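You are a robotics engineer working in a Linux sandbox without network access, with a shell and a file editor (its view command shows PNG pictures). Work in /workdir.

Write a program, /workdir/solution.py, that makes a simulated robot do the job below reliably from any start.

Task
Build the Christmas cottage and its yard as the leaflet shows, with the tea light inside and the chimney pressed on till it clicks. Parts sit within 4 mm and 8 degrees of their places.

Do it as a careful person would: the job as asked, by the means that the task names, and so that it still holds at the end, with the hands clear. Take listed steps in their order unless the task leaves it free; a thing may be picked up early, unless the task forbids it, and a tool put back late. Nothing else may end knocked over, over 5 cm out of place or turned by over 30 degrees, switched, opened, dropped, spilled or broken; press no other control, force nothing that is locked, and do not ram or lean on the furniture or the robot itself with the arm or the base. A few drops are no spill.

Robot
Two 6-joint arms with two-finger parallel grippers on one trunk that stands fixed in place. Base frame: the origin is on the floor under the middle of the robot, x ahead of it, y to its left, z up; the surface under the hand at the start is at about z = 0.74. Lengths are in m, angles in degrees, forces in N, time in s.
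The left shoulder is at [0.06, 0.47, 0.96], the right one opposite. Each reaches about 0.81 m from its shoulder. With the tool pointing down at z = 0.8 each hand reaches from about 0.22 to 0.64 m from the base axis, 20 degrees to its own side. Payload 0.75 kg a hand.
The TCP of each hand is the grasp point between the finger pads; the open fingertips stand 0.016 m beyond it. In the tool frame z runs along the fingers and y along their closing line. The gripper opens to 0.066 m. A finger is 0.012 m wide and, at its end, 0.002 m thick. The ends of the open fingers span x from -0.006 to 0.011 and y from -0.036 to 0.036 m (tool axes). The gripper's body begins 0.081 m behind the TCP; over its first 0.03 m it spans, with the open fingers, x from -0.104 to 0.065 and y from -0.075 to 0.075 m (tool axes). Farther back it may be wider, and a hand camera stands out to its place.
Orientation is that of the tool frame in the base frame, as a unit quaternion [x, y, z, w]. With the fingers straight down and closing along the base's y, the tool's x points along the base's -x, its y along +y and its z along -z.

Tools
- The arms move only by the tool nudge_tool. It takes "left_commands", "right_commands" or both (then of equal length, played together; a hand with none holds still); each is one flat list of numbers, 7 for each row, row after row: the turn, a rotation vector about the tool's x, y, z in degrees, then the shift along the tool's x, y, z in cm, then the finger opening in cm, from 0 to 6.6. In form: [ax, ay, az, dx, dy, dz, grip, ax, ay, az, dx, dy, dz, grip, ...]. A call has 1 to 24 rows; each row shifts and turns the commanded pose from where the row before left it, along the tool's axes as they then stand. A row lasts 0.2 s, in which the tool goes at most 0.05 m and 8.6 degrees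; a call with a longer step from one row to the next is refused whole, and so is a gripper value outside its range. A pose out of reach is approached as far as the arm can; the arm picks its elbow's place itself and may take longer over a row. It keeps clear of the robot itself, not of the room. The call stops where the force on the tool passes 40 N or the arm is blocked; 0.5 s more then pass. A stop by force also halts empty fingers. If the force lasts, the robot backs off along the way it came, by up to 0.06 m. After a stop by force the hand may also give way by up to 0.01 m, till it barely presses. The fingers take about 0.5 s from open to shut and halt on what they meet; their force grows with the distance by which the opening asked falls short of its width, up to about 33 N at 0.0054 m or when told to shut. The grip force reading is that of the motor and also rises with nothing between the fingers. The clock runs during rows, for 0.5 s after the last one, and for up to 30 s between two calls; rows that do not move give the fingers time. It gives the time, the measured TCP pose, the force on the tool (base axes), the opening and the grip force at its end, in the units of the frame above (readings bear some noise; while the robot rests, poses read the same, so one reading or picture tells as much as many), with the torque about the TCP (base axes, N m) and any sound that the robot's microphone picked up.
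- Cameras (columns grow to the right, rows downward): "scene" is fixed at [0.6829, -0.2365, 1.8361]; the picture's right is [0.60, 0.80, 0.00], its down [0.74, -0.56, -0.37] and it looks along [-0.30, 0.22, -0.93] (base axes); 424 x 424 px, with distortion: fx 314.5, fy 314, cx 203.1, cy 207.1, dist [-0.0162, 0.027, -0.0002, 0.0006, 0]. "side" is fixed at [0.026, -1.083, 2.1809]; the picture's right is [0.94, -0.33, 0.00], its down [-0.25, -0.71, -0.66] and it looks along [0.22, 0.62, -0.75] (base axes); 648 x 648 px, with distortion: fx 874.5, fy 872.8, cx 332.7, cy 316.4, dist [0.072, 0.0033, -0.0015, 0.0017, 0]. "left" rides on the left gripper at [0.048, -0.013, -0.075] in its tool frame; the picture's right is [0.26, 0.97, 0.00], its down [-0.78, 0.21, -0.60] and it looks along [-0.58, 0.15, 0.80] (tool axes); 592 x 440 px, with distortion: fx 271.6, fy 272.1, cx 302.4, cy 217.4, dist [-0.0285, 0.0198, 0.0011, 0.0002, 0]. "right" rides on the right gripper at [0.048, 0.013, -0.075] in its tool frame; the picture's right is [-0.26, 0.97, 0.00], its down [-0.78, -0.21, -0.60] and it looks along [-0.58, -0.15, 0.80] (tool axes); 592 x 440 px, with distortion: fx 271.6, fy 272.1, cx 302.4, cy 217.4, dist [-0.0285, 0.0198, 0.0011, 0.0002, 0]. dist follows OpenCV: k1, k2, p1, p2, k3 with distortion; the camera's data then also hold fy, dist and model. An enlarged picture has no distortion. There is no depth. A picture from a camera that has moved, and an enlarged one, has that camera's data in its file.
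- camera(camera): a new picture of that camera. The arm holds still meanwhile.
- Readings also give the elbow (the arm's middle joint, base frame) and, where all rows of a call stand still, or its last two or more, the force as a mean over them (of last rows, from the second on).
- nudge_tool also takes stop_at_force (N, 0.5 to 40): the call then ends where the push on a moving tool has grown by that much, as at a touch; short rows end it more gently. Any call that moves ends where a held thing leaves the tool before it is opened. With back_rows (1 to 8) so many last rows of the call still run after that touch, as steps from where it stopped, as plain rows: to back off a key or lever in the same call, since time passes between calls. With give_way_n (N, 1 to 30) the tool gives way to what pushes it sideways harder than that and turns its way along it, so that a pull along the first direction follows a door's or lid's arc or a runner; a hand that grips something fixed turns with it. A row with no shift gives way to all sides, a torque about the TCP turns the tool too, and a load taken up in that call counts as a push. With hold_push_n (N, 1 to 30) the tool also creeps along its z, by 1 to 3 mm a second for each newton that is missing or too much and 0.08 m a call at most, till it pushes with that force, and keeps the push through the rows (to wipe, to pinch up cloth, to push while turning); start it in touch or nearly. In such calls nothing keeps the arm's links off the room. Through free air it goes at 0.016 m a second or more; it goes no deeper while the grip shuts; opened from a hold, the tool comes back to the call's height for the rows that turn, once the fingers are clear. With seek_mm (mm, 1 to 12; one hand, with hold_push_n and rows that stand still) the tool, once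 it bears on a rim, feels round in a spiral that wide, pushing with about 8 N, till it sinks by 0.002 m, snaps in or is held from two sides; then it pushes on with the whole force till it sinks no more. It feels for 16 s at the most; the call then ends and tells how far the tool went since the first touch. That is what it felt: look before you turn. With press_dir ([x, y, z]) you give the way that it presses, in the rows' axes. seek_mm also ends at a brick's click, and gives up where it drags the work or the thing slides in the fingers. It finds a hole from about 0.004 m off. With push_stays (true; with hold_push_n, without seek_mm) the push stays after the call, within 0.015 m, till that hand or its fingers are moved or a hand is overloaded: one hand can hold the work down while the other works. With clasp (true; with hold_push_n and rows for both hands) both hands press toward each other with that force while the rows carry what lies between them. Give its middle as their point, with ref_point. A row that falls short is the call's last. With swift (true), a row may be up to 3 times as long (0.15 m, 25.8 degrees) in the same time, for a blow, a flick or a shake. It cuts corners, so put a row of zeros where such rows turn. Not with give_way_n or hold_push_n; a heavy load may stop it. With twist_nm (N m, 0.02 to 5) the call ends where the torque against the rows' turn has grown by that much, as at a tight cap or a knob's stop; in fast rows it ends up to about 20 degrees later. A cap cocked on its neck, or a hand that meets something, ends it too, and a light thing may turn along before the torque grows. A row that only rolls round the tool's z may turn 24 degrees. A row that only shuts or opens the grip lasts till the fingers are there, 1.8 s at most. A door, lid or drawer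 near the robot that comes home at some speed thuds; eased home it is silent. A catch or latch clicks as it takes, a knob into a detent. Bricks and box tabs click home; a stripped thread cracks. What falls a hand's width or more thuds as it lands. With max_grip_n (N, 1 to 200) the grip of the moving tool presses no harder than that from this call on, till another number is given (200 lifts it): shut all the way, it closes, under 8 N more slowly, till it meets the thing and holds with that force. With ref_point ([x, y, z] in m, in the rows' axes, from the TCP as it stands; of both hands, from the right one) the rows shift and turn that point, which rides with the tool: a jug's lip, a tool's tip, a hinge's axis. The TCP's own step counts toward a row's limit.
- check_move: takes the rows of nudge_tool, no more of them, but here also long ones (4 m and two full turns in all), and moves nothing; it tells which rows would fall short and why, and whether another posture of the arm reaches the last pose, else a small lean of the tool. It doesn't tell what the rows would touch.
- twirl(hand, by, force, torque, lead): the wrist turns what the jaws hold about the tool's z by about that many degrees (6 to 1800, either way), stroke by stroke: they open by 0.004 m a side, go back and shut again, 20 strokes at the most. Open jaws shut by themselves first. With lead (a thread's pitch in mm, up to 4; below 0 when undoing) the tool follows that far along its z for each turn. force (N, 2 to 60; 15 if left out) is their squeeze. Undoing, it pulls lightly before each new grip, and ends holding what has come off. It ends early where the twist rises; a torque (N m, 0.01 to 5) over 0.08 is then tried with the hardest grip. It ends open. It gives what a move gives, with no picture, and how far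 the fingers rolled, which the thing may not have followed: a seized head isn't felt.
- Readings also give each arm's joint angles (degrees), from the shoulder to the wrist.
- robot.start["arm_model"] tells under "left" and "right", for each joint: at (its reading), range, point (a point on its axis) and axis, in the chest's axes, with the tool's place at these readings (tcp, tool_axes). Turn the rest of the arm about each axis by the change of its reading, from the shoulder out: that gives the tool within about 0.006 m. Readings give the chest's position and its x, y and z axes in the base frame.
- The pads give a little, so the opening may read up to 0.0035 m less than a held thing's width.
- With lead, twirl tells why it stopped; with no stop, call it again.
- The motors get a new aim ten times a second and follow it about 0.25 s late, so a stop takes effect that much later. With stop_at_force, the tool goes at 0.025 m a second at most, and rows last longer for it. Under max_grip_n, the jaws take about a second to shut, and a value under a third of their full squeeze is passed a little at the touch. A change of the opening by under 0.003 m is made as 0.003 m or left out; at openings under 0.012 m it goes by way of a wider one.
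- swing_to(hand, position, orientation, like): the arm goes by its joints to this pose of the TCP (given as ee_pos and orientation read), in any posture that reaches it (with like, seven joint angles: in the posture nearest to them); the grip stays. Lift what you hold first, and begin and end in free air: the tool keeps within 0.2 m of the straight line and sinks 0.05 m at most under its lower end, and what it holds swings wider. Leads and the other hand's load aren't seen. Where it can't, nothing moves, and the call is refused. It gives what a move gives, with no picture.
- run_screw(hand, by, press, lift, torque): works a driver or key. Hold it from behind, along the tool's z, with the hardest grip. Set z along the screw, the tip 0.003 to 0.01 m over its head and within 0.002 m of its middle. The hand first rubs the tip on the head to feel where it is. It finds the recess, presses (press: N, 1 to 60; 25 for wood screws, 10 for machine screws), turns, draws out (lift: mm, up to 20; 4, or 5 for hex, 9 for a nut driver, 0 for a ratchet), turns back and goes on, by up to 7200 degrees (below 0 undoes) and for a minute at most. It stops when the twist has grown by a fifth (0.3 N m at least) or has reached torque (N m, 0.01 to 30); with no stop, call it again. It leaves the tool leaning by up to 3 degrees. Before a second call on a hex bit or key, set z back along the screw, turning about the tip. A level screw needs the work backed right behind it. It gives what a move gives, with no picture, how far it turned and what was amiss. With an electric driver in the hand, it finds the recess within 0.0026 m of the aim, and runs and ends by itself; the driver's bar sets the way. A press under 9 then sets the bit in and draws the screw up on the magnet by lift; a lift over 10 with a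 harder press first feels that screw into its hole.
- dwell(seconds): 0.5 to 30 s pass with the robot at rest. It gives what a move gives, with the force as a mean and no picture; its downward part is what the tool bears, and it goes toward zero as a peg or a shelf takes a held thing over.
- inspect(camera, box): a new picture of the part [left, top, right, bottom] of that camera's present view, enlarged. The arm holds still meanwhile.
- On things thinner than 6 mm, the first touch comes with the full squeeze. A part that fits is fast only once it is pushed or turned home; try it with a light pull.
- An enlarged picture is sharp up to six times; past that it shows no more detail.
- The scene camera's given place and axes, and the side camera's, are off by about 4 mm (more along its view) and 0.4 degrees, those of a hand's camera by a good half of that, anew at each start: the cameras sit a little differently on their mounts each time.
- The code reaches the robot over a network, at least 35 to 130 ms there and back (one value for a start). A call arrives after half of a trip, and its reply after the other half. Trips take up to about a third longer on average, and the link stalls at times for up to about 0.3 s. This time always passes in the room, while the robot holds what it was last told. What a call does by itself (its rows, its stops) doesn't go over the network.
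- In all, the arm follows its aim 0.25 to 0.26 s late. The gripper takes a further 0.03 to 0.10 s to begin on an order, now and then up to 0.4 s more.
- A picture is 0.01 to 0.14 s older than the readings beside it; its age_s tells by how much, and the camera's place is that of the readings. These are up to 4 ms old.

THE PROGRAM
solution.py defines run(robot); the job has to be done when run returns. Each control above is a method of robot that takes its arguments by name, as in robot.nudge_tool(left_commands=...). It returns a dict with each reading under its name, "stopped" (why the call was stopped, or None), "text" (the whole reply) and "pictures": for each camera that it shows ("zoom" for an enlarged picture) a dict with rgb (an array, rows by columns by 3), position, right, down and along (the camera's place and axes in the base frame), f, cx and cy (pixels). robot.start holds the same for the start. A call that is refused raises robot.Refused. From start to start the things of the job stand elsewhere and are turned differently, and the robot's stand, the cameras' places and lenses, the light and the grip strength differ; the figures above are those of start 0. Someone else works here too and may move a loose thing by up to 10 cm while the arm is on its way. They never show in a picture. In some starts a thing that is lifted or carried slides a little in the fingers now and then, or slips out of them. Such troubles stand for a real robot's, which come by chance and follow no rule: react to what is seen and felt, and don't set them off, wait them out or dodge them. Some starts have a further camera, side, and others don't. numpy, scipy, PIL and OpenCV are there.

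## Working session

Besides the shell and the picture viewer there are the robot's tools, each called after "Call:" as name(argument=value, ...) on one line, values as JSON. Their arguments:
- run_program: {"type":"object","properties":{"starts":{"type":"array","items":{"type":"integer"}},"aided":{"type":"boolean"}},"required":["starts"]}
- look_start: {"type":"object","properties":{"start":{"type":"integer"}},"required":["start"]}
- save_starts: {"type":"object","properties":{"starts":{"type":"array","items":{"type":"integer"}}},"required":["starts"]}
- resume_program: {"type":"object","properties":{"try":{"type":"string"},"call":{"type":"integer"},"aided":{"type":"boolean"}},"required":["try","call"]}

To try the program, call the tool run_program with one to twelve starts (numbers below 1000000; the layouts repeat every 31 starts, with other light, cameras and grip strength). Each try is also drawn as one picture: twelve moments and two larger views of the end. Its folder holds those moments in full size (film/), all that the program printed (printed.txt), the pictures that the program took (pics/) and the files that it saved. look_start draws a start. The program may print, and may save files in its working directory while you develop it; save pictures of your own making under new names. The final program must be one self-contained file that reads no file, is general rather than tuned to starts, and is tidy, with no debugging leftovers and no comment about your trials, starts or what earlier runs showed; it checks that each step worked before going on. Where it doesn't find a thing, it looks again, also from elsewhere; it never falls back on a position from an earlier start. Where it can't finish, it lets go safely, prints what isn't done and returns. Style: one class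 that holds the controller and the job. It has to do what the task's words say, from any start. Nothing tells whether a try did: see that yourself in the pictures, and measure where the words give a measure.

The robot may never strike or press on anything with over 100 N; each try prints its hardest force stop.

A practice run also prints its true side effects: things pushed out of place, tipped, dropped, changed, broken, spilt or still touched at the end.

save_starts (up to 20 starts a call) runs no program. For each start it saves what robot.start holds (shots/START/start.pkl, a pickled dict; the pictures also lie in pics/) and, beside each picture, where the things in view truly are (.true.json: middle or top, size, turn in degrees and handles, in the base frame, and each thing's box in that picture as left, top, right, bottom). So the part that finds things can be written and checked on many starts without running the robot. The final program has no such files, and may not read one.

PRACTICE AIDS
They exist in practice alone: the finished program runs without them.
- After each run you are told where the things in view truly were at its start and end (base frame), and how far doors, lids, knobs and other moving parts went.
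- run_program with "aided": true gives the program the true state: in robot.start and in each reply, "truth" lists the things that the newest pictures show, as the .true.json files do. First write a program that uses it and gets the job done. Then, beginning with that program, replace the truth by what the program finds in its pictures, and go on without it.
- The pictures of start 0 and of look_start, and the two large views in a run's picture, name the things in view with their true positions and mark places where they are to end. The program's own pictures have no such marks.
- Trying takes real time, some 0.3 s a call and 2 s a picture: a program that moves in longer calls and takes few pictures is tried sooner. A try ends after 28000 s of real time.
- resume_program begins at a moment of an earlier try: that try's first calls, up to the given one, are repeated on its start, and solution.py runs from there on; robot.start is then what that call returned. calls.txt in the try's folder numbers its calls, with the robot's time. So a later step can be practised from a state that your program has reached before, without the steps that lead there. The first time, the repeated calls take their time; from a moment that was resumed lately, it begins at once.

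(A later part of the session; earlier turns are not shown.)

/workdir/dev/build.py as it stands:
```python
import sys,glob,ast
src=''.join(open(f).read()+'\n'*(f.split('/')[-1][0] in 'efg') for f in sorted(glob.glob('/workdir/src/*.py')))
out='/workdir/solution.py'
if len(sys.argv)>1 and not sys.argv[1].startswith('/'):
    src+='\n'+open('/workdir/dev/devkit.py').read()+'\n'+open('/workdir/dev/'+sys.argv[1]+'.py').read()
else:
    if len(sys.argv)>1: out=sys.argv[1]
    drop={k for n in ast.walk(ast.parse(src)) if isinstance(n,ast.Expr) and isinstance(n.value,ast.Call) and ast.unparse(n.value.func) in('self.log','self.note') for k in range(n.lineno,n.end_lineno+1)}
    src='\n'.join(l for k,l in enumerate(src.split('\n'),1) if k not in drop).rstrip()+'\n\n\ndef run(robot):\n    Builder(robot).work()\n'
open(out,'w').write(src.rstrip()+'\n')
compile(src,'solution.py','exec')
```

Call:
run_program(starts=[121,105,137,169,201,110,143,175])

```text
start 121: the program ran to its end; ended at 1521 s after 899 calls; force stops 0; side effects: none; picture: runs/049_start121/film.png
truly, at the start (base frame, m): snowy yard base middle [0.516, 0.028, 0.752], turned -14.0 degrees; grooved corner post middle [0.386, 0.436, 0.785], turned -90.0 degrees; grooved corner post middle [0.386, 0.37, 0.785], turned -90.0 degrees; grooved corner post middle [0.387, 0.304, 0.785], turned -90.0 degrees; grooved corner post middle [0.387, 0.238, 0.785], turned -90.0 degrees; door wall middle [0.446, 0.402, 0.793], turned -90.0 degrees; window wall middle [0.447, 0.272, 0.793], turned -90.0 degrees; gable wall middle [0.506, 0.422, 0.812], turned -90.0 degrees; gable wall middle [0.581, 0.423, 0.812], turned -90.0 degrees; battery tea light middle [0.385, -0.182, 0.776], turned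 -104.0 degrees; cottage roof middle [0.557, 0.286, 0.794], turned -90.0 degrees; picket fence middle [0.415, -0.365, 0.77], turned -90.0 degrees; picket fence middle [0.47, -0.365, 0.77], turned -90.0 degrees; green brush tree middle [0.615, -0.2, 0.804], turned -90.0 degrees; pink brush tree middle [0.53, -0.117, 0.753], turned -152.0 degrees; red brush tree middle [0.46, -0.517, 0.754], turned 2.0 degrees
truly, at the end (base frame, m): snowy yard base middle [0.413, 0.052, 0.752], turned -11.0 degrees; grooved corner post middle [0.374, 0.132, 0.787], turned -101.0 degrees; grooved corner post middle [0.478, 0.113, 0.787], turned 169.0 degrees; grooved corner post middle [0.465, 0.04, 0.787], turned 79.0 degrees; grooved corner post middle [0.36, 0.06, 0.787], turned -11.0 degrees; door wall middle [0.413, 0.05, 0.795], turned 169.0 degrees; window wall middle [0.427, 0.122, 0.795], turned 169.0 degrees; gable wall middle [0.472, 0.077, 0.814], turned 79.0 degrees; gable wall middle [0.367, 0.097, 0.814], turned -101.0 degrees; battery tea light middle [0.42, 0.086, 0.778], turned 124.0 degrees; cottage roof middle [0.419, 0.087, 0.859], turned 169.0 degrees; picket fence middle [0.454, -0.043, 0.772], turned -11.0 degrees; picket fence middle [0.34, -0.022, 0.772], turned 169.0 degrees; green brush tree middle [0.323, 0.132, 0.806], turned -146.0 degrees; pink brush tree middle [0.311, 0.051, 0.788], turned 3.0 degrees; red brush tree middle [0.524, 0.087, 0.796], turned 36.0 degrees
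The cottage and its yard are built.

start 105: the program ran to its end; ended at 1001 s after 493 calls; force stops 0; side effects: none; picture: runs/049_start105/film.png
truly, at the start (base frame, m): snowy yard base middle [0.548, 0.099, 0.752], turned -95.0 degrees; grooved corner post middle [0.396, 0.493, 0.785], turned -91.0 degrees; grooved corner post middle [0.395, 0.427, 0.785], turned -91.0 degrees; grooved corner post middle [0.395, 0.361, 0.785], turned -91.0 degrees; grooved corner post middle [0.394, 0.295, 0.785], turned -91.0 degrees; door wall middle [0.456, 0.458, 0.793], turned -91.0 degrees; window wall middle [0.454, 0.328, 0.793], turned -91.0 degrees; gable wall middle [0.516, 0.477, 0.812], turned -91.0 degrees; gable wall middle [0.591, 0.476, 0.812], turned -91.0 degrees; battery tea light middle [0.611, -0.206, 0.776], turned 141.0 degrees; cottage roof middle [0.564, 0.339, 0.794], turned -91.0 degrees; picket fence middle [0.398, -0.299, 0.77], turned -90.0 degrees; picket fence middle [0.453, -0.298, 0.77], turned -90.0 degrees; green brush tree middle [0.597, -0.132, 0.804], turned -90.0 degrees; pink brush tree middle [0.379, -0.456, 0.753], turned 30.0 degrees; red brush tree middle [0.741, -0.31, 0.754], turned 5.0 degrees
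truly, at the end (base frame, m): snowy yard base middle [0.41, 0.067, 0.752], turned -96.0 degrees; grooved corner post middle [0.488, 0.112, 0.787], turned 174.0 degrees; grooved corner post middle [0.476, 0.006, 0.787], turned 84.0 degrees; grooved corner post middle [0.402, 0.015, 0.788], turned -7.0 degrees; grooved corner post middle [0.414, 0.12, 0.787], turned -96.0 degrees; door wall middle [0.455, 0.458, 0.793], turned -91.0 degrees; window wall middle [0.454, 0.328, 0.793], turned -91.0 degrees; gable wall middle [0.515, 0.477, 0.812], turned -91.0 degrees; gable wall middle [0.59, 0.476, 0.812], turned -91.0 degrees; battery tea light middle [0.461, -0.481, 0.758], turned -128.0 degrees; cottage roof middle [0.564, 0.34, 0.794], turned -91.0 degrees; picket fence middle [0.398, -0.299, 0.77], turned -90.0 degrees; picket fence middle [0.453, -0.298, 0.77], turned -90.0 degrees; green brush tree middle [0.597, -0.132, 0.804], turned -90.0 degrees; pink brush tree middle [0.379, -0.456, 0.753], turned 30.0 degrees; red brush tree middle [0.741, -0.31, 0.754], turned 5.0 degrees
Stopped: the tea light sits badly in the fingers.
Not in place: tea light, gable 1, gable 2, window wall, door wall, roof, chimney, green tree, pink tree, red tree, snowman, lamp, fence 1, fence 2.

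start 137: the program ran to its end; ended at 1598 s after 923 calls; force stops 0; side effects: none; picture: runs/049_start137/film.png
truly, at the start (base frame, m): snowy yard base middle [0.468, 0.043, 0.752], turned -79.0 degrees; grooved corner post middle [0.37, 0.456, 0.785], turned -91.0 degrees; grooved corner post middle [0.368, 0.39, 0.785], turned -91.0 degrees; grooved corner post middle [0.367, 0.324, 0.785], turned -91.0 degrees; grooved corner post middle [0.365, 0.258, 0.785], turned -91.0 degrees; door wall middle [0.429, 0.42, 0.793], turned -91.0 degrees; window wall middle [0.426, 0.29, 0.793], turned -91.0 degrees; gable wall middle [0.489, 0.438, 0.812], turned -91.0 degrees; gable wall middle [0.564, 0.436, 0.812], turned -91.0 degrees; battery tea light middle [0.543, -0.254, 0.776], turned -171.0 degrees; cottage roof middle [0.557, 0.296, 0.794], turned 2.0 degrees; picket fence middle [0.359, -0.354, 0.77], turned -91.0 degrees; picket fence middle [0.414, -0.355, 0.77], turned -91.0 degrees; green brush tree middle [0.562, -0.194, 0.804], turned -91.0 degrees; pink brush tree middle [0.621, -0.263, 0.78], turned -171.0 degrees; red brush tree middle [0.459, -0.429, 0.788], turned -14.0 degrees
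truly, at the end (base frame, m): snowy yard base middle [0.368, 0.038, 0.752], turned -76.0 degrees; grooved corner post middle [0.426, 0.106, 0.787], turned -167.0 degrees; grooved corner post middle [0.45, 0.003, 0.788], turned 104.0 degrees; grooved corner post middle [0.379, -0.014, 0.788], turned 13.0 degrees; grooved corner post middle [0.354, 0.089, 0.788], turned -76.0 degrees; door wall middle [0.366, 0.037, 0.795], turned 104.0 degrees; window wall middle [0.438, 0.054, 0.795], turned -76.0 degrees; gable wall middle [0.414, -0.006, 0.814], turned -166.0 degrees; gable wall middle [0.389, 0.098, 0.814], turned -166.0 degrees; battery tea light middle [0.402, 0.047, 0.778], turned -170.0 degrees; cottage roof middle [0.402, 0.045, 0.859], turned -77.0 degrees; picket fence middle [0.298, -0.038, 0.772], turned 104.0 degrees; picket fence middle [0.271, 0.074, 0.772], turned 104.0 degrees; green brush tree middle [0.404, 0.152, 0.806], turned 96.0 degrees; pink brush tree middle [0.325, 0.13, 0.788], turned 171.0 degrees; red brush tree middle [0.446, -0.049, 0.796], turned -4.0 degrees
The cottage and its yard are built.

start 169: the program ran to its end; ended at 1682 s after 1001 calls; force stops 0; side effects: none; picture: runs/049_start169/film.png
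truly, at the start (base frame, m): snowy yard base middle [0.461, 0.028, 0.752], turned 87.0 degrees; grooved corner post middle [0.341, 0.414, 0.785], turned -90.0 degrees; grooved corner post middle [0.341, 0.348, 0.785], turned -90.0 degrees; grooved corner post middle [0.341, 0.282, 0.785], turned -90.0 degrees; grooved corner post middle [0.342, 0.216, 0.785], turned -90.0 degrees; door wall middle [0.401, 0.379, 0.793], turned -90.0 degrees; window wall middle [0.402, 0.249, 0.793], turned -90.0 degrees; gable wall middle [0.461, 0.399, 0.812], turned -90.0 degrees; gable wall middle [0.536, 0.4, 0.812], turned -90.0 degrees; battery tea light middle [0.308, -0.264, 0.765], turned -43.0 degrees; cottage roof middle [0.512, 0.263, 0.794], turned -90.0 degrees; picket fence middle [0.357, -0.351, 0.77], turned -94.0 degrees; picket fence middle [0.412, -0.355, 0.77], turned -94.0 degrees; green brush tree middle [0.526, -0.108, 0.782], turned -109.0 degrees; pink brush tree middle [0.688, -0.32, 0.753], turned -91.0 degrees; red brush tree middle [0.593, -0.438, 0.788], turned 12.0 degrees
truly, at the end (base frame, m): snowy yard base middle [0.365, 0.033, 0.752], turned 87.0 degrees; grooved corner post middle [0.29, -0.016, 0.787], turned -3.0 degrees; grooved corner post middle [0.296, 0.09, 0.787], turned -93.0 degrees; grooved corner post middle [0.369, 0.086, 0.787], turned 177.0 degrees; grooved corner post middle [0.364, -0.02, 0.787], turned 87.0 degrees; door wall middle [0.367, 0.034, 0.795], turned 87.0 degrees; window wall middle [0.293, 0.038, 0.795], turned -93.0 degrees; gable wall middle [0.332, 0.088, 0.814], turned 177.0 degrees; gable wall middle [0.326, -0.018, 0.814], turned 177.0 degrees; battery tea light middle [0.33, 0.036, 0.778], turned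 -130.0 degrees; cottage roof middle [0.329, 0.036, 0.859], turned -93.0 degrees; picket fence middle [0.454, 0.086, 0.772], turned -93.0 degrees; picket fence middle [0.448, -0.029, 0.772], turned 87.0 degrees; green brush tree middle [0.298, -0.066, 0.806], turned -104.0 degrees; pink brush tree middle [0.38, -0.068, 0.788], turned 46.0 degrees; red brush tree middle [0.315, 0.138, 0.796], turned 12.0 degrees
The cottage and its yard are built.

start 201: the program ran to its end; ended at 1536 s after 908 calls; force stops 0; side effects: none; picture: runs/049_start201/film.png
truly, at the start (base frame, m): snowy yard base middle [0.49, 0.115, 0.752], turned -90.0 degrees; grooved corner post middle [0.371, 0.558, 0.785], turned -103.0 degrees; grooved corner post middle [0.356, 0.494, 0.785], turned -103.0 degrees; grooved corner post middle [0.341, 0.43, 0.785], turned -103.0 degrees; grooved corner post middle [0.326, 0.365, 0.785], turned -103.0 degrees; door wall middle [0.422, 0.511, 0.793], turned -103.0 degrees; window wall middle [0.392, 0.384, 0.793], turned -103.0 degrees; gable wall middle [0.485, 0.517, 0.812], turned -103.0 degrees; gable wall middle [0.558, 0.5, 0.812], turned -103.0 degrees; battery tea light middle [0.361, -0.112, 0.776], turned 124.0 degrees; cottage roof middle [0.551, 0.38, 0.785], turned 77.0 degrees; picket fence middle [0.358, -0.244, 0.77], turned -93.0 degrees; picket fence middle [0.413, -0.247, 0.77], turned -93.0 degrees; green brush tree middle [0.623, -0.151, 0.798], turned 31.0 degrees; pink brush tree middle [0.562, -0.174, 0.786], turned -93.0 degrees; red brush tree middle [0.559, -0.326, 0.788], turned 152.0 degrees
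truly, at the end (base frame, m): snowy yard base middle [0.374, 0.11, 0.752], turned -90.0 degrees; grooved corner post middle [0.446, 0.164, 0.787], turned 180.0 degrees; grooved corner post middle [0.446, 0.058, 0.787], turned 90.0 degrees; grooved corner post middle [0.372, 0.057, 0.787], turned 0.0 degrees; grooved corner post middle [0.372, 0.163, 0.787], turned -90.0 degrees; door wall middle [0.373, 0.11, 0.795], turned -90.0 degrees; window wall middle [0.446, 0.11, 0.795], turned -90.0 degrees; gable wall middle [0.409, 0.057, 0.814], turned -179.0 degrees; gable wall middle [0.409, 0.164, 0.814], turned 1.0 degrees; battery tea light middle [0.41, 0.11, 0.778], turned 48.0 degrees; cottage roof middle [0.409, 0.111, 0.859], turned -90.0 degrees; picket fence middle [0.288, 0.052, 0.772], turned 90.0 degrees; picket fence middle [0.288, 0.169, 0.772], turned 90.0 degrees; green brush tree middle [0.436, 0.213, 0.806], turned 33.0 degrees; pink brush tree middle [0.354, 0.21, 0.788], turned 77.0 degrees; red brush tree middle [0.43, 0.008, 0.796], turned 128.0 degrees
The cottage and its yard are built.

start 110: the program ran to its end; ended at 1350 s after 867 calls; force stops 0; side effects: none; picture: runs/049_start110/film.png
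truly, at the start (base frame, m): snowy yard base middle [0.52, 0.047, 0.752], turned -5.0 degrees; grooved corner post middle [0.399, 0.479, 0.785], turned -98.0 degrees; grooved corner post middle [0.39, 0.414, 0.785], turned -98.0 degrees; grooved corner post middle [0.382, 0.349, 0.785], turned -98.0 degrees; grooved corner post middle [0.373, 0.283, 0.785], turned -98.0 degrees; door wall middle [0.454, 0.437, 0.793], turned -98.0 degrees; window wall middle [0.437, 0.308, 0.793], turned -98.0 degrees; gable wall middle [0.516, 0.448, 0.812], turned -98.0 degrees; gable wall middle [0.591, 0.438, 0.812], turned -98.0 degrees; battery tea light middle [0.402, -0.136, 0.776], turned 7.0 degrees; cottage roof middle [0.553, 0.299, 0.794], turned 150.0 degrees; picket fence middle [0.385, -0.344, 0.77], turned -92.0 degrees; picket fence middle [0.44, -0.345, 0.77], turned -92.0 degrees; green brush tree middle [0.589, -0.184, 0.804], turned -92.0 degrees; pink brush tree middle [0.667, -0.389, 0.78], turned 176.0 degrees; red brush tree middle [0.647, -0.249, 0.788], turned 86.0 degrees
truly, at the end (base frame, m): snowy yard base middle [0.409, 0.038, 0.752], turned -2.0 degrees; grooved corner post middle [0.358, 0.112, 0.786], turned -92.0 degrees; grooved corner post middle [0.465, 0.107, 0.787], turned 178.0 degrees; grooved corner post middle [0.462, 0.033, 0.787], turned 88.0 degrees; grooved corner post middle [0.355, 0.038, 0.786], turned -3.0 degrees; door wall middle [0.408, 0.035, 0.794], turned 178.0 degrees; window wall middle [0.411, 0.109, 0.794], turned -2.0 degrees; gable wall middle [0.463, 0.071, 0.814], turned 88.0 degrees; gable wall middle [0.356, 0.076, 0.813], turned -92.0 degrees; battery tea light middle [0.41, 0.072, 0.777], turned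 -66.0 degrees; cottage roof middle [0.407, 0.073, 0.858], turned 178.0 degrees; picket fence middle [0.463, -0.051, 0.772], turned -2.0 degrees; picket fence middle [0.347, -0.046, 0.771], turned -2.0 degrees; green brush tree middle [0.308, 0.104, 0.805], turned -140.0 degrees; pink brush tree middle [0.308, 0.022, 0.786], turned 154.0 degrees; red brush tree middle [0.514, 0.088, 0.797], turned 95.0 degrees
The cottage and its yard are built.

start 143: the program ran to its end; ended at 1794 s after 1045 calls; force stops 0; side effects: none; picture: runs/049_start143/film.png
truly, at the start (base frame, m): snowy yard base middle [0.517, -0.003, 0.752], turned -84.0 degrees; grooved corner post middle [0.406, 0.465, 0.785], turned -105.0 degrees; grooved corner post middle [0.388, 0.402, 0.785], turned -105.0 degrees; grooved corner post middle [0.371, 0.338, 0.785], turned -105.0 degrees; grooved corner post middle [0.353, 0.274, 0.785], turned -105.0 degrees; door wall middle [0.454, 0.415, 0.793], turned -105.0 degrees; window wall middle [0.42, 0.29, 0.793], turned -105.0 degrees; gable wall middle [0.517, 0.419, 0.812], turned -105.0 degrees; gable wall middle [0.59, 0.399, 0.812], turned -105.0 degrees; battery tea light middle [0.61, -0.457, 0.765], turned -166.0 degrees; cottage roof middle [0.538, 0.252, 0.794], turned 128.0 degrees; picket fence middle [0.366, -0.385, 0.77], turned -87.0 degrees; picket fence middle [0.421, -0.383, 0.77], turned -87.0 degrees; green brush tree middle [0.705, -0.256, 0.754], turned 108.0 degrees; pink brush tree middle [0.316, -0.369, 0.78], turned -13.0 degrees; red brush tree middle [0.711, -0.308, 0.754], turned -83.0 degrees
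truly, at the end (base frame, m): snowy yard base middle [0.368, 0.037, 0.752], turned -82.0 degrees; grooved corner post middle [0.432, 0.099, 0.787], turned -172.0 degrees; grooved corner post middle [0.446, -0.006, 0.787], turned 98.0 degrees; grooved corner post middle [0.373, -0.016, 0.787], turned 8.0 degrees; grooved corner post middle [0.358, 0.089, 0.787], turned -82.0 degrees; door wall middle [0.365, 0.036, 0.795], turned 98.0 degrees; window wall middle [0.439, 0.046, 0.795], turned 98.0 degrees; gable wall middle [0.409, -0.011, 0.814], turned -173.0 degrees; battery tea light middle [0.403, 0.043, 0.778], turned -41.0 degrees; cottage roof middle [0.401, 0.043, 0.859], turned -82.0 degrees; picket fence middle [0.29, -0.032, 0.772], turned -82.0 degrees; picket fence middle [0.275, 0.083, 0.772], turned -82.0 degrees; green brush tree middle [0.415, 0.147, 0.806], turned 17.0 degrees; pink brush tree middle [0.334, 0.133, 0.788], turned -57.0 degrees; red brush tree middle [0.436, -0.057, 0.796], turned 105.0 degrees; little lamp post middle [0.315, 0.066, 0.796], turned 55.0 degrees
The cottage and its yard are built.

start 175: the program ran to its end; ended at 1566 s after 955 calls; force stops 0; side effects: none; picture: runs/049_start175/film.png
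truly, at the start (base frame, m): snowy yard base middle [0.572, 0.062, 0.752], turned -89.0 degrees; grooved corner post middle [0.427, 0.513, 0.785], turned -105.0 degrees; grooved corner post middle [0.411, 0.45, 0.785], turned -105.0 degrees; grooved corner post middle [0.394, 0.386, 0.785], turned -105.0 degrees; grooved corner post middle [0.377, 0.322, 0.785], turned -105.0 degrees; door wall middle [0.477, 0.464, 0.793], turned -105.0 degrees; window wall middle [0.444, 0.339, 0.793], turned -105.0 degrees; gable wall middle [0.54, 0.468, 0.812], turned -105.0 degrees; gable wall middle [0.612, 0.449, 0.812], turned -105.0 degrees; battery tea light middle [0.39, -0.142, 0.776], turned 66.0 degrees; cottage roof middle [0.553, 0.323, 0.794], turned -105.0 degrees; picket fence middle [0.414, -0.329, 0.77], turned -90.0 degrees; picket fence middle [0.469, -0.329, 0.77], turned -90.0 degrees; green brush tree middle [0.672, -0.249, 0.798], turned -5.0 degrees; pink brush tree middle [0.368, -0.243, 0.78], turned -11.0 degrees; red brush tree middle [0.67, -0.172, 0.788], turned 129.0 degrees
truly, at the end (base frame, m): snowy yard base middle [0.397, 0.046, 0.752], turned -89.0 degrees; grooved corner post middle [0.468, 0.1, 0.787], turned -179.0 degrees; grooved corner post middle [0.47, -0.006, 0.788], turned 91.0 degrees; grooved corner post middle [0.396, -0.008, 0.788], turned 1.0 degrees; grooved corner post middle [0.394, 0.099, 0.787], turned -89.0 degrees; door wall middle [0.395, 0.046, 0.795], turned 91.0 degrees; window wall middle [0.47, 0.048, 0.795], turned 91.0 degrees; gable wall middle [0.433, -0.007, 0.814], turned 1.0 degrees; gable wall middle [0.431, 0.1, 0.814], turned -179.0 degrees; battery tea light middle [0.433, 0.047, 0.778],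 turned 164.0 degrees; cottage roof middle [0.432, 0.047, 0.859], turned -89.0 degrees; picket fence middle [0.312, -0.013, 0.772], turned -89.0 degrees; picket fence middle [0.31, 0.102, 0.772], turned -89.0 degrees; green brush tree middle [0.458, 0.15, 0.806], turned -156.0 degrees; pink brush tree middle [0.375, 0.145, 0.788], turned 153.0 degrees; red brush tree middle [0.454, -0.056, 0.796], turned -169.0 degrees
The cottage and its yard are built.
```

```bash
cd /workdir; cat src/e_plan.py; ls runs/049_start105/pics/*.png | sed 's/.*\///' | sort -n | tail -75 | tr '\n' ' '; wc -l /tmp/s0 /tmp/s1
```

```text
    # ------------------------------------------------------------ planning ways

    def partner(self, arm):
        return next(other for other in self.arms.values() if other is not arm)

    def strain(self, arm, *tools):
        """How awkward some postures are: infinite where the arm can't take them, or not one after the other."""
        total, last = 0, None
        for joints in (self.joints_to(arm, tool) for tool in tools):
            if joints is None or np.any(joints < JOINT_LOW) or np.any(joints > JOINT_HIGH):
                return np.inf
            _, _, elbow, _, wrist, roll = joints / DEG
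            if last is not None and abs(roll - last) > 90:
                return np.inf
            total, last = total + (max(55 - elbow, 0) / 20) ** 2 + (max(35 - wrist, 0) / 20) ** 2, roll
        return total

    def bulk(self, arm, tool):
        """The arm with its load, were its tool there."""
        load = [thing(arm.load.kind, tool @ arm.load.hold)] if arm.load else []
        return arm_things(arm.hand, tool, max(arm.opening, arm.grip)) + load

    def obstacles(self, arm):
        other = self.partner(arm)
        return self.others(arm.load) + arm_things(other.hand, other.tool, other.opening)

    def passable(self, arm, path, margin):
        """Whether a path keeps a margin from everything; near its ends the margin is less."""
        obstacles, tools = self.obstacles(arm), [self.true_tool(arm, joints) for joints in path]
        gone = np.cumsum([0] + [norm(twist_between(*pair) * [1, 1, 1, 0.12, 0.12, 0.12]) for pair in pairwise(tools)])
        ends = [max(gap(self.bulk(arm, tool), obstacles, margin), 0) - 3 * MM for tool in (tools[0], tools[-1])]
        needed = np.minimum(margin, np.minimum(ends[0] + 8 * margin * gone, ends[1] + 8 * margin * (gone[-1] - gone)))
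        return all(gap(self.bulk(arm, tool), obstacles, need) >= need for tool, need in zip(tools, needed) if need > 0)

    def raised(self, arm, path, height):
        """A path led on up to a height, drawn in toward the shoulder as far as the reach demands."""
        tool, path = self.true_tool(arm, path[-1]), list(path)
        inward = unit((shoulder(arm.hand) - tool[:3, 3]) * [1, 1, 0])
        while tool[2, 3] < height:
            options = [shifted(tool, 0.02 * Z + inward * step) for step in np.arange(0, 0.05, 0.004)]
            tool = next((option for option in options if self.strain(arm, option) < np.inf
                         and norm(self.joints_to(arm, option) - path[-1]) < 2), None)
            if tool is None:
                break
            path.append(self.joints_to(arm, tool))
        return path

    def exits(self, arm, tool, margin):
        """Short straight paths from a pose to where the arm can rise freely; the last of them stays where it is."""
        for shift in [0 * Z] + [distance * way for distance in (0.03, 0.06, 0.1) for way in (-tool[:3, 2], -X, X, -Y, Y)]:
            stages = [shifted(tool, share * shift) for share in np.linspace(0, 1, 1 + round(norm(shift) / 0.01))]
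            if self.strain(arm, *stages[1:]) < np.inf:
                path = [self.joints_to(arm, stage) for stage in stages]
                if self.passable(arm, self.raised(arm, path, stages[-1][2, 3] + 0.09), margin):
                    yield path
        yield [self.joints_to(arm, tool)]

    def route(self, arm, goal, margin):
        """A free path of the joints to a pose of the tool, or None."""
        def joined(first, second):
            for detour, height in product(([], [self.joints_to(arm, self.rest_pose(arm))]), (0, 0.88, 0.93, 0.98, 1.03, 1.08)):
                path, last = self.raised(arm, first, height), self.raised(arm, second, height)[::-1]
                for joints in detour + last[:1]:
                    span = joints - path[-1]
                    count = int(max(norm(span[:3]) / (3 * DEG), norm(span[3:]) / (6 * DEG))) + 1
                    path += [path[-1] + span * (index + 1) / count for index in range(count)]
                if self.passable(arm, path + last[1:], margin):
                    return path[1:] + last[1:]
            return None

        path = joined([arm.joints], [self.joints_to(arm, goal)])
        for ends in () if path else product(islice(self.exits(arm, arm.tool, margin), 2),
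                                            islice(self.exits(arm, goal, margin), 1)):
            path = path or joined(*ends)
        return path

    def rest_pose(self, arm):
        return pose(DOWN, [0.25, 0.36 * SIDE[arm.hand], 1.04])

    def travel(self, arm, goal, alone=False, room=()):
        """Takes the tool to a pose. The other arm makes way if it is near the path, or near these further poses."""
        if self.joints_to(arm, goal) is None:
            raise Trouble("a place is out of reach")
        other = self.partner(arm)
        path = self.route(arm, goal, 0.025)
        if not alone and (not path or any(gap(self.bulk(arm, tool), self.bulk(other, other.tool), 0.03) < 0.03
                                          for tool in (goal, *room))):
            if not self.withdraw(other) and self.withdraw(arm):
                self.withdraw(other)
            path = self.route(arm, goal, 0.025)
        for margin in (0.02, 0.012, 0.005):
            path = path or self.route(arm, goal, margin)
        if not path:
            raise Trouble("there is no free way")
        if self.follow(arm, path, rest=2)["stopped"]:
            raise Trouble("the arm was stopped on its way")

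    def withdraw(self, arm):
        """Takes an arm out of the way; tells whether that worked."""
        with suppress(Trouble):
            self.travel(arm, self.rest_pose(arm), alone=True)
            return True
        return False

    def settle(self, arm, goal, slack, tries=4):
        """Corrects the tool till its pads are within some slack of their goal."""
        for _ in range(tries):
            error = lever(arm.tool[:3, :3] @ PADS) @ twist_between(arm.tool, goal)
            if norm(error[:3]) < slack and norm(error[3:]) < 1.5 * DEG:
                break
            self.move(arm, goal)

    def viewpoints(self, arm, items, target, distance, axis=None, busy=(), elevation=35):
        """Poses from which a hand sees some things, if it can be along a level axis, each with its cost."""
        rows = np.vstack([np.c_[carry(item.pose, item.shape.patches[::4, :3]), item.shape.patches[::4, 3:6] @ item.pose[:3, :3].T]
                          for item in items])
        choices, views = [], []
        for azimuth in range(0, 360, 15):
            askew = 0 if axis is None else 2 * (1 - abs(turn(Z * azimuth * DEG)[:, 0] @ unit(axis * [1, 1, 0])))
            for slope in (25, 35, 47, 60):
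                for scale in (1, 1.3, 1.6, 2):
                    tool = eye_pose(arm, target, distance * scale, slope, azimuth)
                    choices.append((self.strain(arm, tool) + askew + ((slope - elevation) / 35) ** 2 + 2 * (scale - 1), tool))
        others = self.others(*map(self.things.get, {item.name for item in items})) + list(busy)
        for cost, tool in sorted(choices, key=lambda choice: choice[0]):
            if cost >= min([view.cost + 1.5 for view in views] + [12]):
                break
            if gap(arm_things(arm.hand, tool, WIDE), others + items, 0.03) >= 0.03:
                eye = (tool @ arm.lens)[:3, 3]
                rays = rows[:, :3] - eye
                weight = np.maximum(-(unit(rays) * rows[:, 3:]).sum(1), 0) / (0.02 + norm(rows[:, :3] - target))
                hidden = np.average(cast(others, eye, unit(rays))[0] < norm(rays) - 2 * MM, weights=weight + 1e-12)
                views.append(Record(arm=arm, tool=tool, cost=cost + 6 * hidden))
        return views

    def watch_from(self, views, alone=False):
        """Takes a hand to the best of these viewpoints to which there is a way. Gives its arm, or None."""
        for view in sorted(views, key=lambda view: view.cost)[:8]:
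            if not alone or self.route(view.arm, view.tool, 0.02):
                view.arm.grip = WIDE
                self.travel(view.arm, view.tool, alone)
                return view.arm
        return None

    # ------------------------------------------------------------ planning grips

    def held_grip(self, item):
        return altered(item.grip, pose=inverse(item.hold))

    def easiest(self, arm, item, frames, grip, rise, bound=12):
        """Of several poses of a part, the one that is easiest to reach with this grip, as a link of a plan, or None.

        Where the open fingers have no room, a narrower opening is tried.
        """
        obstacles, best = self.others(item), None
        tools = [(frame, frame @ grip.pose) for frame in frames]
        choices = [(self.strain(arm, tool) + (1 + tool[2, 2]) + 4 * tool[2, 1] ** 2, frame, tool)
                   for frame, tool in tools if tool[2, 2] < (0.2 if item.holder else 0.05) and abs(tool[2, 1]) < 0.5]
        for effort, frame, tool in sorted(choices, key=lambda choice: choice[0]):
            if effort >= bound:
                break
            effort += self.strain(arm, tool, shifted(tool, rise * Z)) - self.strain(arm, tool)
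            for cost, opening in ((effort, grip.opening), (effort + 1, grip.width + 9 * MM), (effort + 4, grip.width + 4.5 * MM)):
                for height in (0.003 if item.holder else 0, 0.015, 0.04):
                    if cost < bound:
                        pieces = arm_things(arm.hand, shifted(tool, height * Z), opening)
                        far = gap(pieces[2:], obstacles + [moved(item, frame)], 0.03)
                        near = far > 0.008 and min(gap(pieces[:2], obstacles, 0.007),
                                                   2 * gap(pieces[:2], [moved(item, frame)], 0.004))
                        cost += (1 - near / 0.007) ** 2 + 2 * (1 - far / 0.03) ** 2 if near > 0.001 else np.inf
                if cost < bound:
                    bound, best = cost, Record(arm=arm, grip=grip, frame=frame, opening=opening, cost=cost)
        return best

    def makeshift(self, item, frames, grips):
        """For a part that no proper grip reaches: a link with one that leans as little as can be, or None.

        What stands in a hole or in clips bears little of that.
        """
        best, most = Record(cost=19, grip=None), 5 if item.parent else 25
        grips = [altered(grip, pose=swivelled(grip.pose, lean * X + tilt * Y), lean=lean,
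                         cost=MAKESHIFT_COST + grip.cost + (lean / 12) ** 2)
                 for grip, lean, tilt in product(grips, range(-most, most + 1, 5), (0, 5, -5))]
        for grip, arm in product(sorted(grips, key=lambda grip: grip.cost), self.arms.values()):
            link = grip.cost < best.cost and self.easiest(arm, item, frames, grip, 0.04, best.cost - grip.cost)
            best = altered(link, cost=link.cost + grip.cost) if link else best
        return best.grip and best

    def free_places(self, item, around, margin):
        """Upright poses of a part on level ground and away from other things, those nearest to a point first."""
        table, supports = self.fixed[0].shape.solids[0], self.supports()
        places, rim = TABLE_GRID[::4, ::4].reshape(-1, 3), item.shape.radius + margin / 2
        places = places[np.all((places > table.low + rim)[:, :2] & (places < table.high - rim)[:, :2], 1)]
        heights = ground(supports, places[:, None] + lattice((X, 1), (Y, 1)) * item.shape.radius)
        places = np.c_[places[:, :2], heights[:, 0]][np.ptp(heights, axis=1) < MM]
        for place in places[np.argsort(norm(places[:, :2] - around[:2]))]:
            probe = [moved(item, pose(None, place + (0.004 - item.shape.skin[:, 2].min()) * Z))]
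            if gap(probe, supports, 0.003) >= 0.003 and gap(probe, self.others(item, *supports), margin) >= margin:
                yield shifted(probe[0].pose, -0.004 * Z)

    def stopovers(self, item):
        """Where a part can be stood to be taken anew, on level ground or in a free hole.

        Gives what bears it, its pose, and the slant at which it is put down: the squat tea light rights itself.
        """
        if item.kind in FLAT_FOOTED:
            spots = [carry(self.things["base"].pose, -0.06 * Y),
                     [0.3, -0.05], [0.3, 0.05], [0.42, 0], [0.36, -0.25], [0.36, 0.25]]
            frames = [frame for around in spots for frame in islice(self.free_places(item, np.array(around), 0.02), 1)]
            return [(None, frame, slant) for slant in ((0, 15, 30) if item.kind == "tea light" else (0,)) for frame in frames]
        holes = [(self.things[name], self.things[name].pose @ flat(*spot)) for name, spots in
                 (("base", YARD_HOLES), ("board", BOARD_HOLES)) for spot in spots.values() if item.kind in spots]
        return [(board, frame, 0) for board, frame in holes if norm(frame[:3, 3] - item.pose[:3, 3]) > 0.01
                and gap([moved(item, frame)], self.others(item, board, self.fixed[0]), 0.005) >= 0.005]

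    def meeting(self, item, giver, taker):
        """How one hand can pass a part to the other: the cost, the part's pose and both grips, or None."""
        def hand(link, grip, back, opening):
            pieces = arm_things(link.arm.hand, backed(grip, back), opening)
            return pieces[:3] + pieces[4:]

        second, choices = taker.grip.pose, []
        for spin in range(0, 360, 30 if PARTS[item.kind].round else 360):
            first = flat(0, 0, 0, spin) @ giver.grip.pose
            room = 0.015 * (first[:3, 2] @ second[:3, 2] < 0.55)
            for back in (0, 0.015, 0.035):
                if room > 0.004:
                    room = gap(hand(giver, first, 0, giver.grip.width), hand(taker, second, back, taker.grip.opening), room)
                if room > 0.004:
                    room = gap(hand(giver, first, back, giver.grip.opening), hand(taker, second, 0, taker.grip.width), room)
            if room > 0.004:
                choices.append((4 * (1 - room / 0.015) ** 2, first))
        best, obstacles = None, self.others(item)
        for cramp, first in sorted(choices, key=lambda choice: choice[0])[:3]:
            pairs = ((giver.arm, first), (taker.arm, second))
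            merit = sum(ATTITUDES @ grip[:3, 2] @ [0.25, -0.5 * SIDE[arm.hand], -0.83] for arm, grip in pairs)
            for attitude in ATTITUDES[np.argsort(-merit)[:25]]:
                for place in ((0.33, 0, 1.0), (0.28, 0, 0.93), (0.4, 0, 1.05), (0.33, -0.15, 0.98), (0.33, 0.15, 1.02)):
                    frame = pose(attitude, place - attitude @ item.shape.middle)
                    cost = cramp + sum(self.strain(arm, frame @ grip, backed(frame @ grip, 0.06)) for arm, grip in pairs)
                    if cost < (best.cost - 0.1 if best else np.inf):
                        bodies = [arm_things(arm.hand, frame @ grip, WIDE) for arm, grip in pairs]
                        if (gap(bodies[0] + bodies[1] + [moved(item, frame)], obstacles, 0.03) >= 0.03
                                and gap(bodies[0][2:], bodies[1][2:], 0.025) >= 0.025):
                            best = Record(cost=cost, frame=frame, hold=inverse(first), grip=taker.grip)
        return best

    def plan(self, item, goals, rise, final=True):
        """The next step in taking a part to one of some poses, or None.

        That is one grip for the whole way, or the first of some grips by the hands in turn, or a grip with which
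        the part is stood somewhere else and taken anew. A hold that is gentle, is on a cone or has failed counts as worse.
        Unless the goal is final, any last grip will do.
        """
        def risk(grip):
            on_cone = "tree" in item.kind and grip.squeeze < FULL_SQUEEZE
            return (10 / grip.squeeze) ** 2 + CONE_COST * on_cone + 1.5 * item.faults[grip.rank]

        kind, arms, care = PARTS[item.kind], list(self.arms.values()), 1 if final else 0.1
        grips = sorted((altered(grip, cost=grip.cost + risk(grip)) for grip in kind.grips), key=lambda grip: grip.cost)
        held = item.holder and Record(arm=item.holder, cost=0, grip=self.held_grip(item))
        choices = [(arm, grip) for grip in grips for arm in arms]
        source = Record(frames=ways_round(item.pose, kind.turns if kind.round else 1), rise=0.04, links={})
        goal, meetings = Record(frames=goals, rise=rise, links={}), {}

        def link(place, arm, grip):
            if held and place is source:
                return held
            if (arm.hand, id(grip)) not in place.links:
                place.links[arm.hand, id(grip)] = self.easiest(arm, item, place.frames, grip, place.rise)
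            return place.links[arm.hand, id(grip)]

        def direct(first, second, weight, best):
            for arm, grip in [(held.arm, held.grip)] if held and first is source else choices:
                cost = weight * grip.cost
                start = cost < best.cost and link(first, arm, grip)
                end = start and cost + start.cost < best.cost and link(second, arm, grip)
                if end and cost + start.cost + end.cost < best.cost:
                    best = Record(start=start, end=end, meeting=None, stopover=False, cost=cost + start.cost + end.cost)
            return best

        def passing(giver, taker):
            if (id(giver), id(taker)) not in meetings:
                meetings[id(giver), id(taker)] = self.meeting(item, giver, taker)
            return meetings[id(giver), id(taker)]

        def varied(links):
            holds = {}
            for each in sorted(links, key=lambda each: each.cost + each.grip.cost):
                holds.setdefault((each.arm.hand, each.grip.rank), []).append(each)
            return [each for alike in holds.values() for each in alike[:3]]

        best = direct(source, goal, care, Record(start=None, cost=np.inf))
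        if best.start and (held or best.cost < HANDOVER_COST + 1):
            return best
        starts = [held] if held else list(filter(None, (link(source, *choice) for choice in choices)))
        ends = list(filter(None, (link(goal, *choice) for choice in choices)))
        if not starts:
            start = ends and self.makeshift(item, source.frames, [
                altered(grip, cost=risk(grip)) for grip in grips] if kind.round else grips)
            return Record(start=start) if start else None
        for board, frame, slant in self.stopovers(item) if ends and final else ():
            stop, toll = Record(frames=ways_round(frame, 12), rise=0.04, links={}), STOPOVER_COST + 2 * bool(board) + slant / 10
            tilts = [on_edge(item, turn(Y * sign * slant * DEG)) for sign in (1, -1)]
            landing = Record(frames=[way @ tilt for way in stop.frames for tilt in tilts], rise=0.04, links={}) if slant else stop
            there = direct(source, landing, 1 if board else 0.2, Record(start=None, cost=best.cost - toll))
            onward = there.start and direct(stop, goal, care, Record(start=None, cost=best.cost - toll - there.cost))
            if onward and onward.start:
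                best = altered(there, stopover=True, board=board, cost=toll + there.cost + onward.cost)
        chains = [(start, end) for start in starts for end in ends if start.arm is not end.arm]
        sidelong = sorted((grip for grip in grips if abs(grip.pose[2, 2]) < 0.6), key=lambda grip: abs(grip.pose[2, 2]) > 0.1)
        aids = {arm.hand: [Record(arm=self.partner(arm), grip=grip) for grip in sidelong] for arm in arms}
        chains += [(start, aid, end) for start, end in product(starts, varied(ends))
                   if start.arm is end.arm for aid in aids[start.arm.hand]]
        chains += [(start, *pair, end) for start, end in product(varied(starts), varied(ends))
                   if start.arm is not end.arm and item.kind in PANELS
                   for pair in product(aids[start.arm.hand][:10], aids[end.arm.hand][:10])]
        costs = [links[0].cost + sum(HANDOVER_COST + risk(giver.grip) for giver in links[:-1]) + links[-1].cost
                 + care * links[-1].grip.cost for links in chains]
        for cost, links in sorted(zip(costs, chains), key=lambda chain: chain[0]):
            if cost > best.cost - (0.5 if len(links) == 2 else 3) or len(meetings) > (3000 if kind.round else 12000):
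                break
            for taker, giver in pairwise(links[::-1]):
                cost = cost + passing(giver, taker).cost if cost < best.cost and passing(giver, taker) else np.inf
            if cost < best.cost:
                best = Record(start=links[0], end=links[-1], meeting=passing(*links[:2]), stopover=False, cost=cost)
        return best if best.start else None

303_right.png 304_zoom.png 305_zoom.png 309_right.png 310_zoom.png 316_right.png 317_zoom.png 319_right.png 320_zoom.png 334_left.png 335_right.png 336_zoom.png 337_zoom.png 342_right.png 343_zoom.png 348_right.png 349_zoom.png 351_right.png 352_zoom.png 368_left.png 369_right.png 370_zoom.png 371_zoom.png 379_left.png 380_right.png 381_zoom.png 382_zoom.png 388_right.png 389_zoom.png 394_right.png 395_zoom.png 397_right.png 398_zoom.png 411_left.png 412_right.png 413_zoom.png 414_zoom.png 420_right.png 421_zoom.png 426_right.png 427_zoom.png 430_right.png 431_zoom.png 442_left.png 443_right.png 444_zoom.png 445_zoom.png 449_left.png 450_right.png 451_zoom.png 452_zoom.png 457_right.png 458_zoom.png 463_right.png 464_zoom.png 468_right.png 469_zoom.png 482_left.png 483_right.png 484_zoom.png 485_zoom.png 489_right.png 490_zoom.png 495_right.png 496_zoom.png 498_right.png 499_zoom.png 514_left.png 515_right.png 516_zoom.png 517_zoom.png 522_right.png 523_zoom.png 529_right.png 530_zoom.png   24 /tmp/s0
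  24 /tmp/s1
  48 total
```

```bash
cd /workdir/runs/049_start105/pics; /workdir/dev/show /workdir/v/a.png 5 270 $(ls *zoom.png | sort -n | awk -F_ '$1>=275' | head -30); ls *zoom.png | sort -n | awk -F_ '$1>=275' | head -30 | tr '\n' ' '
```

```text
275_zoom.png 276_zoom.png 282_zoom.png 288_zoom.png 291_zoom.png 304_zoom.png 305_zoom.png 310_zoom.png 317_zoom.png 320_zoom.png 336_zoom.png 337_zoom.png 343_zoom.png 349_zoom.png 352_zoom.png 370_zoom.png 371_zoom.png 381_zoom.png 382_zoom.png 389_zoom.png 395_zoom.png 398_zoom.png 413_zoom.png 414_zoom.png 421_zoom.png 427_zoom.png 431_zoom.png 444_zoom.png 445_zoom.png 451_zoom.png 
```

View /workdir/v/a.png

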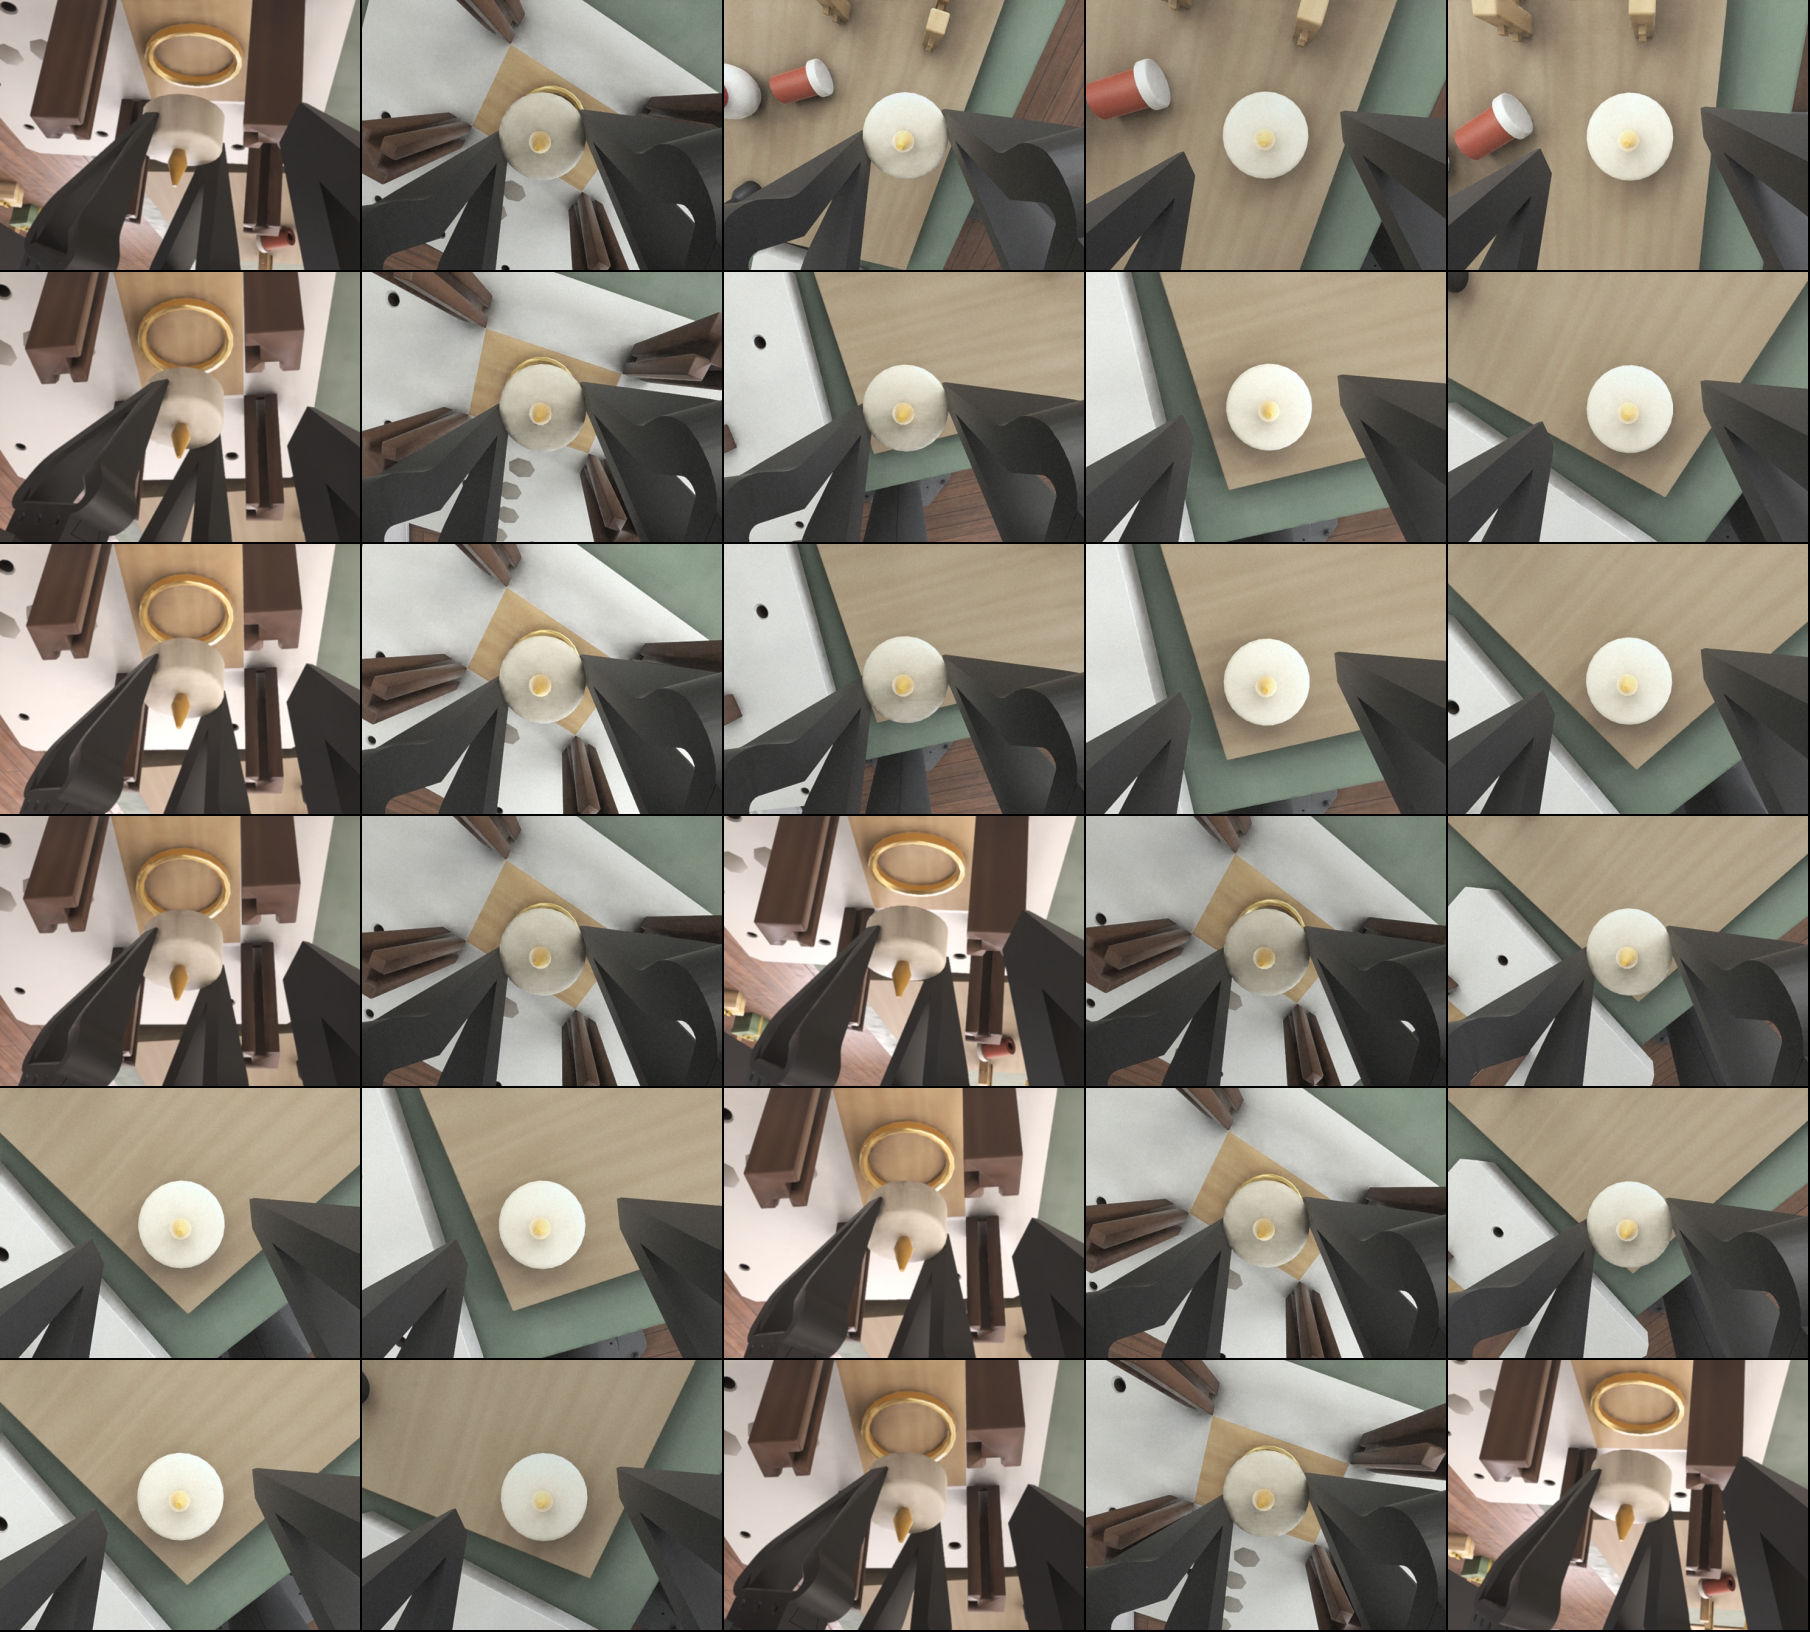

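```bash
cd /workdir; cat dev/exp19.py; sed 's/CAP *= *[0-9]*/CAP=330/' dev/exp19.py > dev/exp24.py; python dev/build.py exp24; cat dev/lr
```

```text
CAP=1900
def body(b): b.work()
#!/bin/bash
# usage: lr RUN START FROM TO [WIDTH]: log lines of these calls
grep -v "reply None .'head[^']*'.$" /workdir/runs/$(printf %03d $((10#$1)))_start$2/log.txt | awk -v a=$3 -v b=$4 '{n=substr($1,2)+0} n>=a && n<=b' | cut -c1-${5:-170}
```

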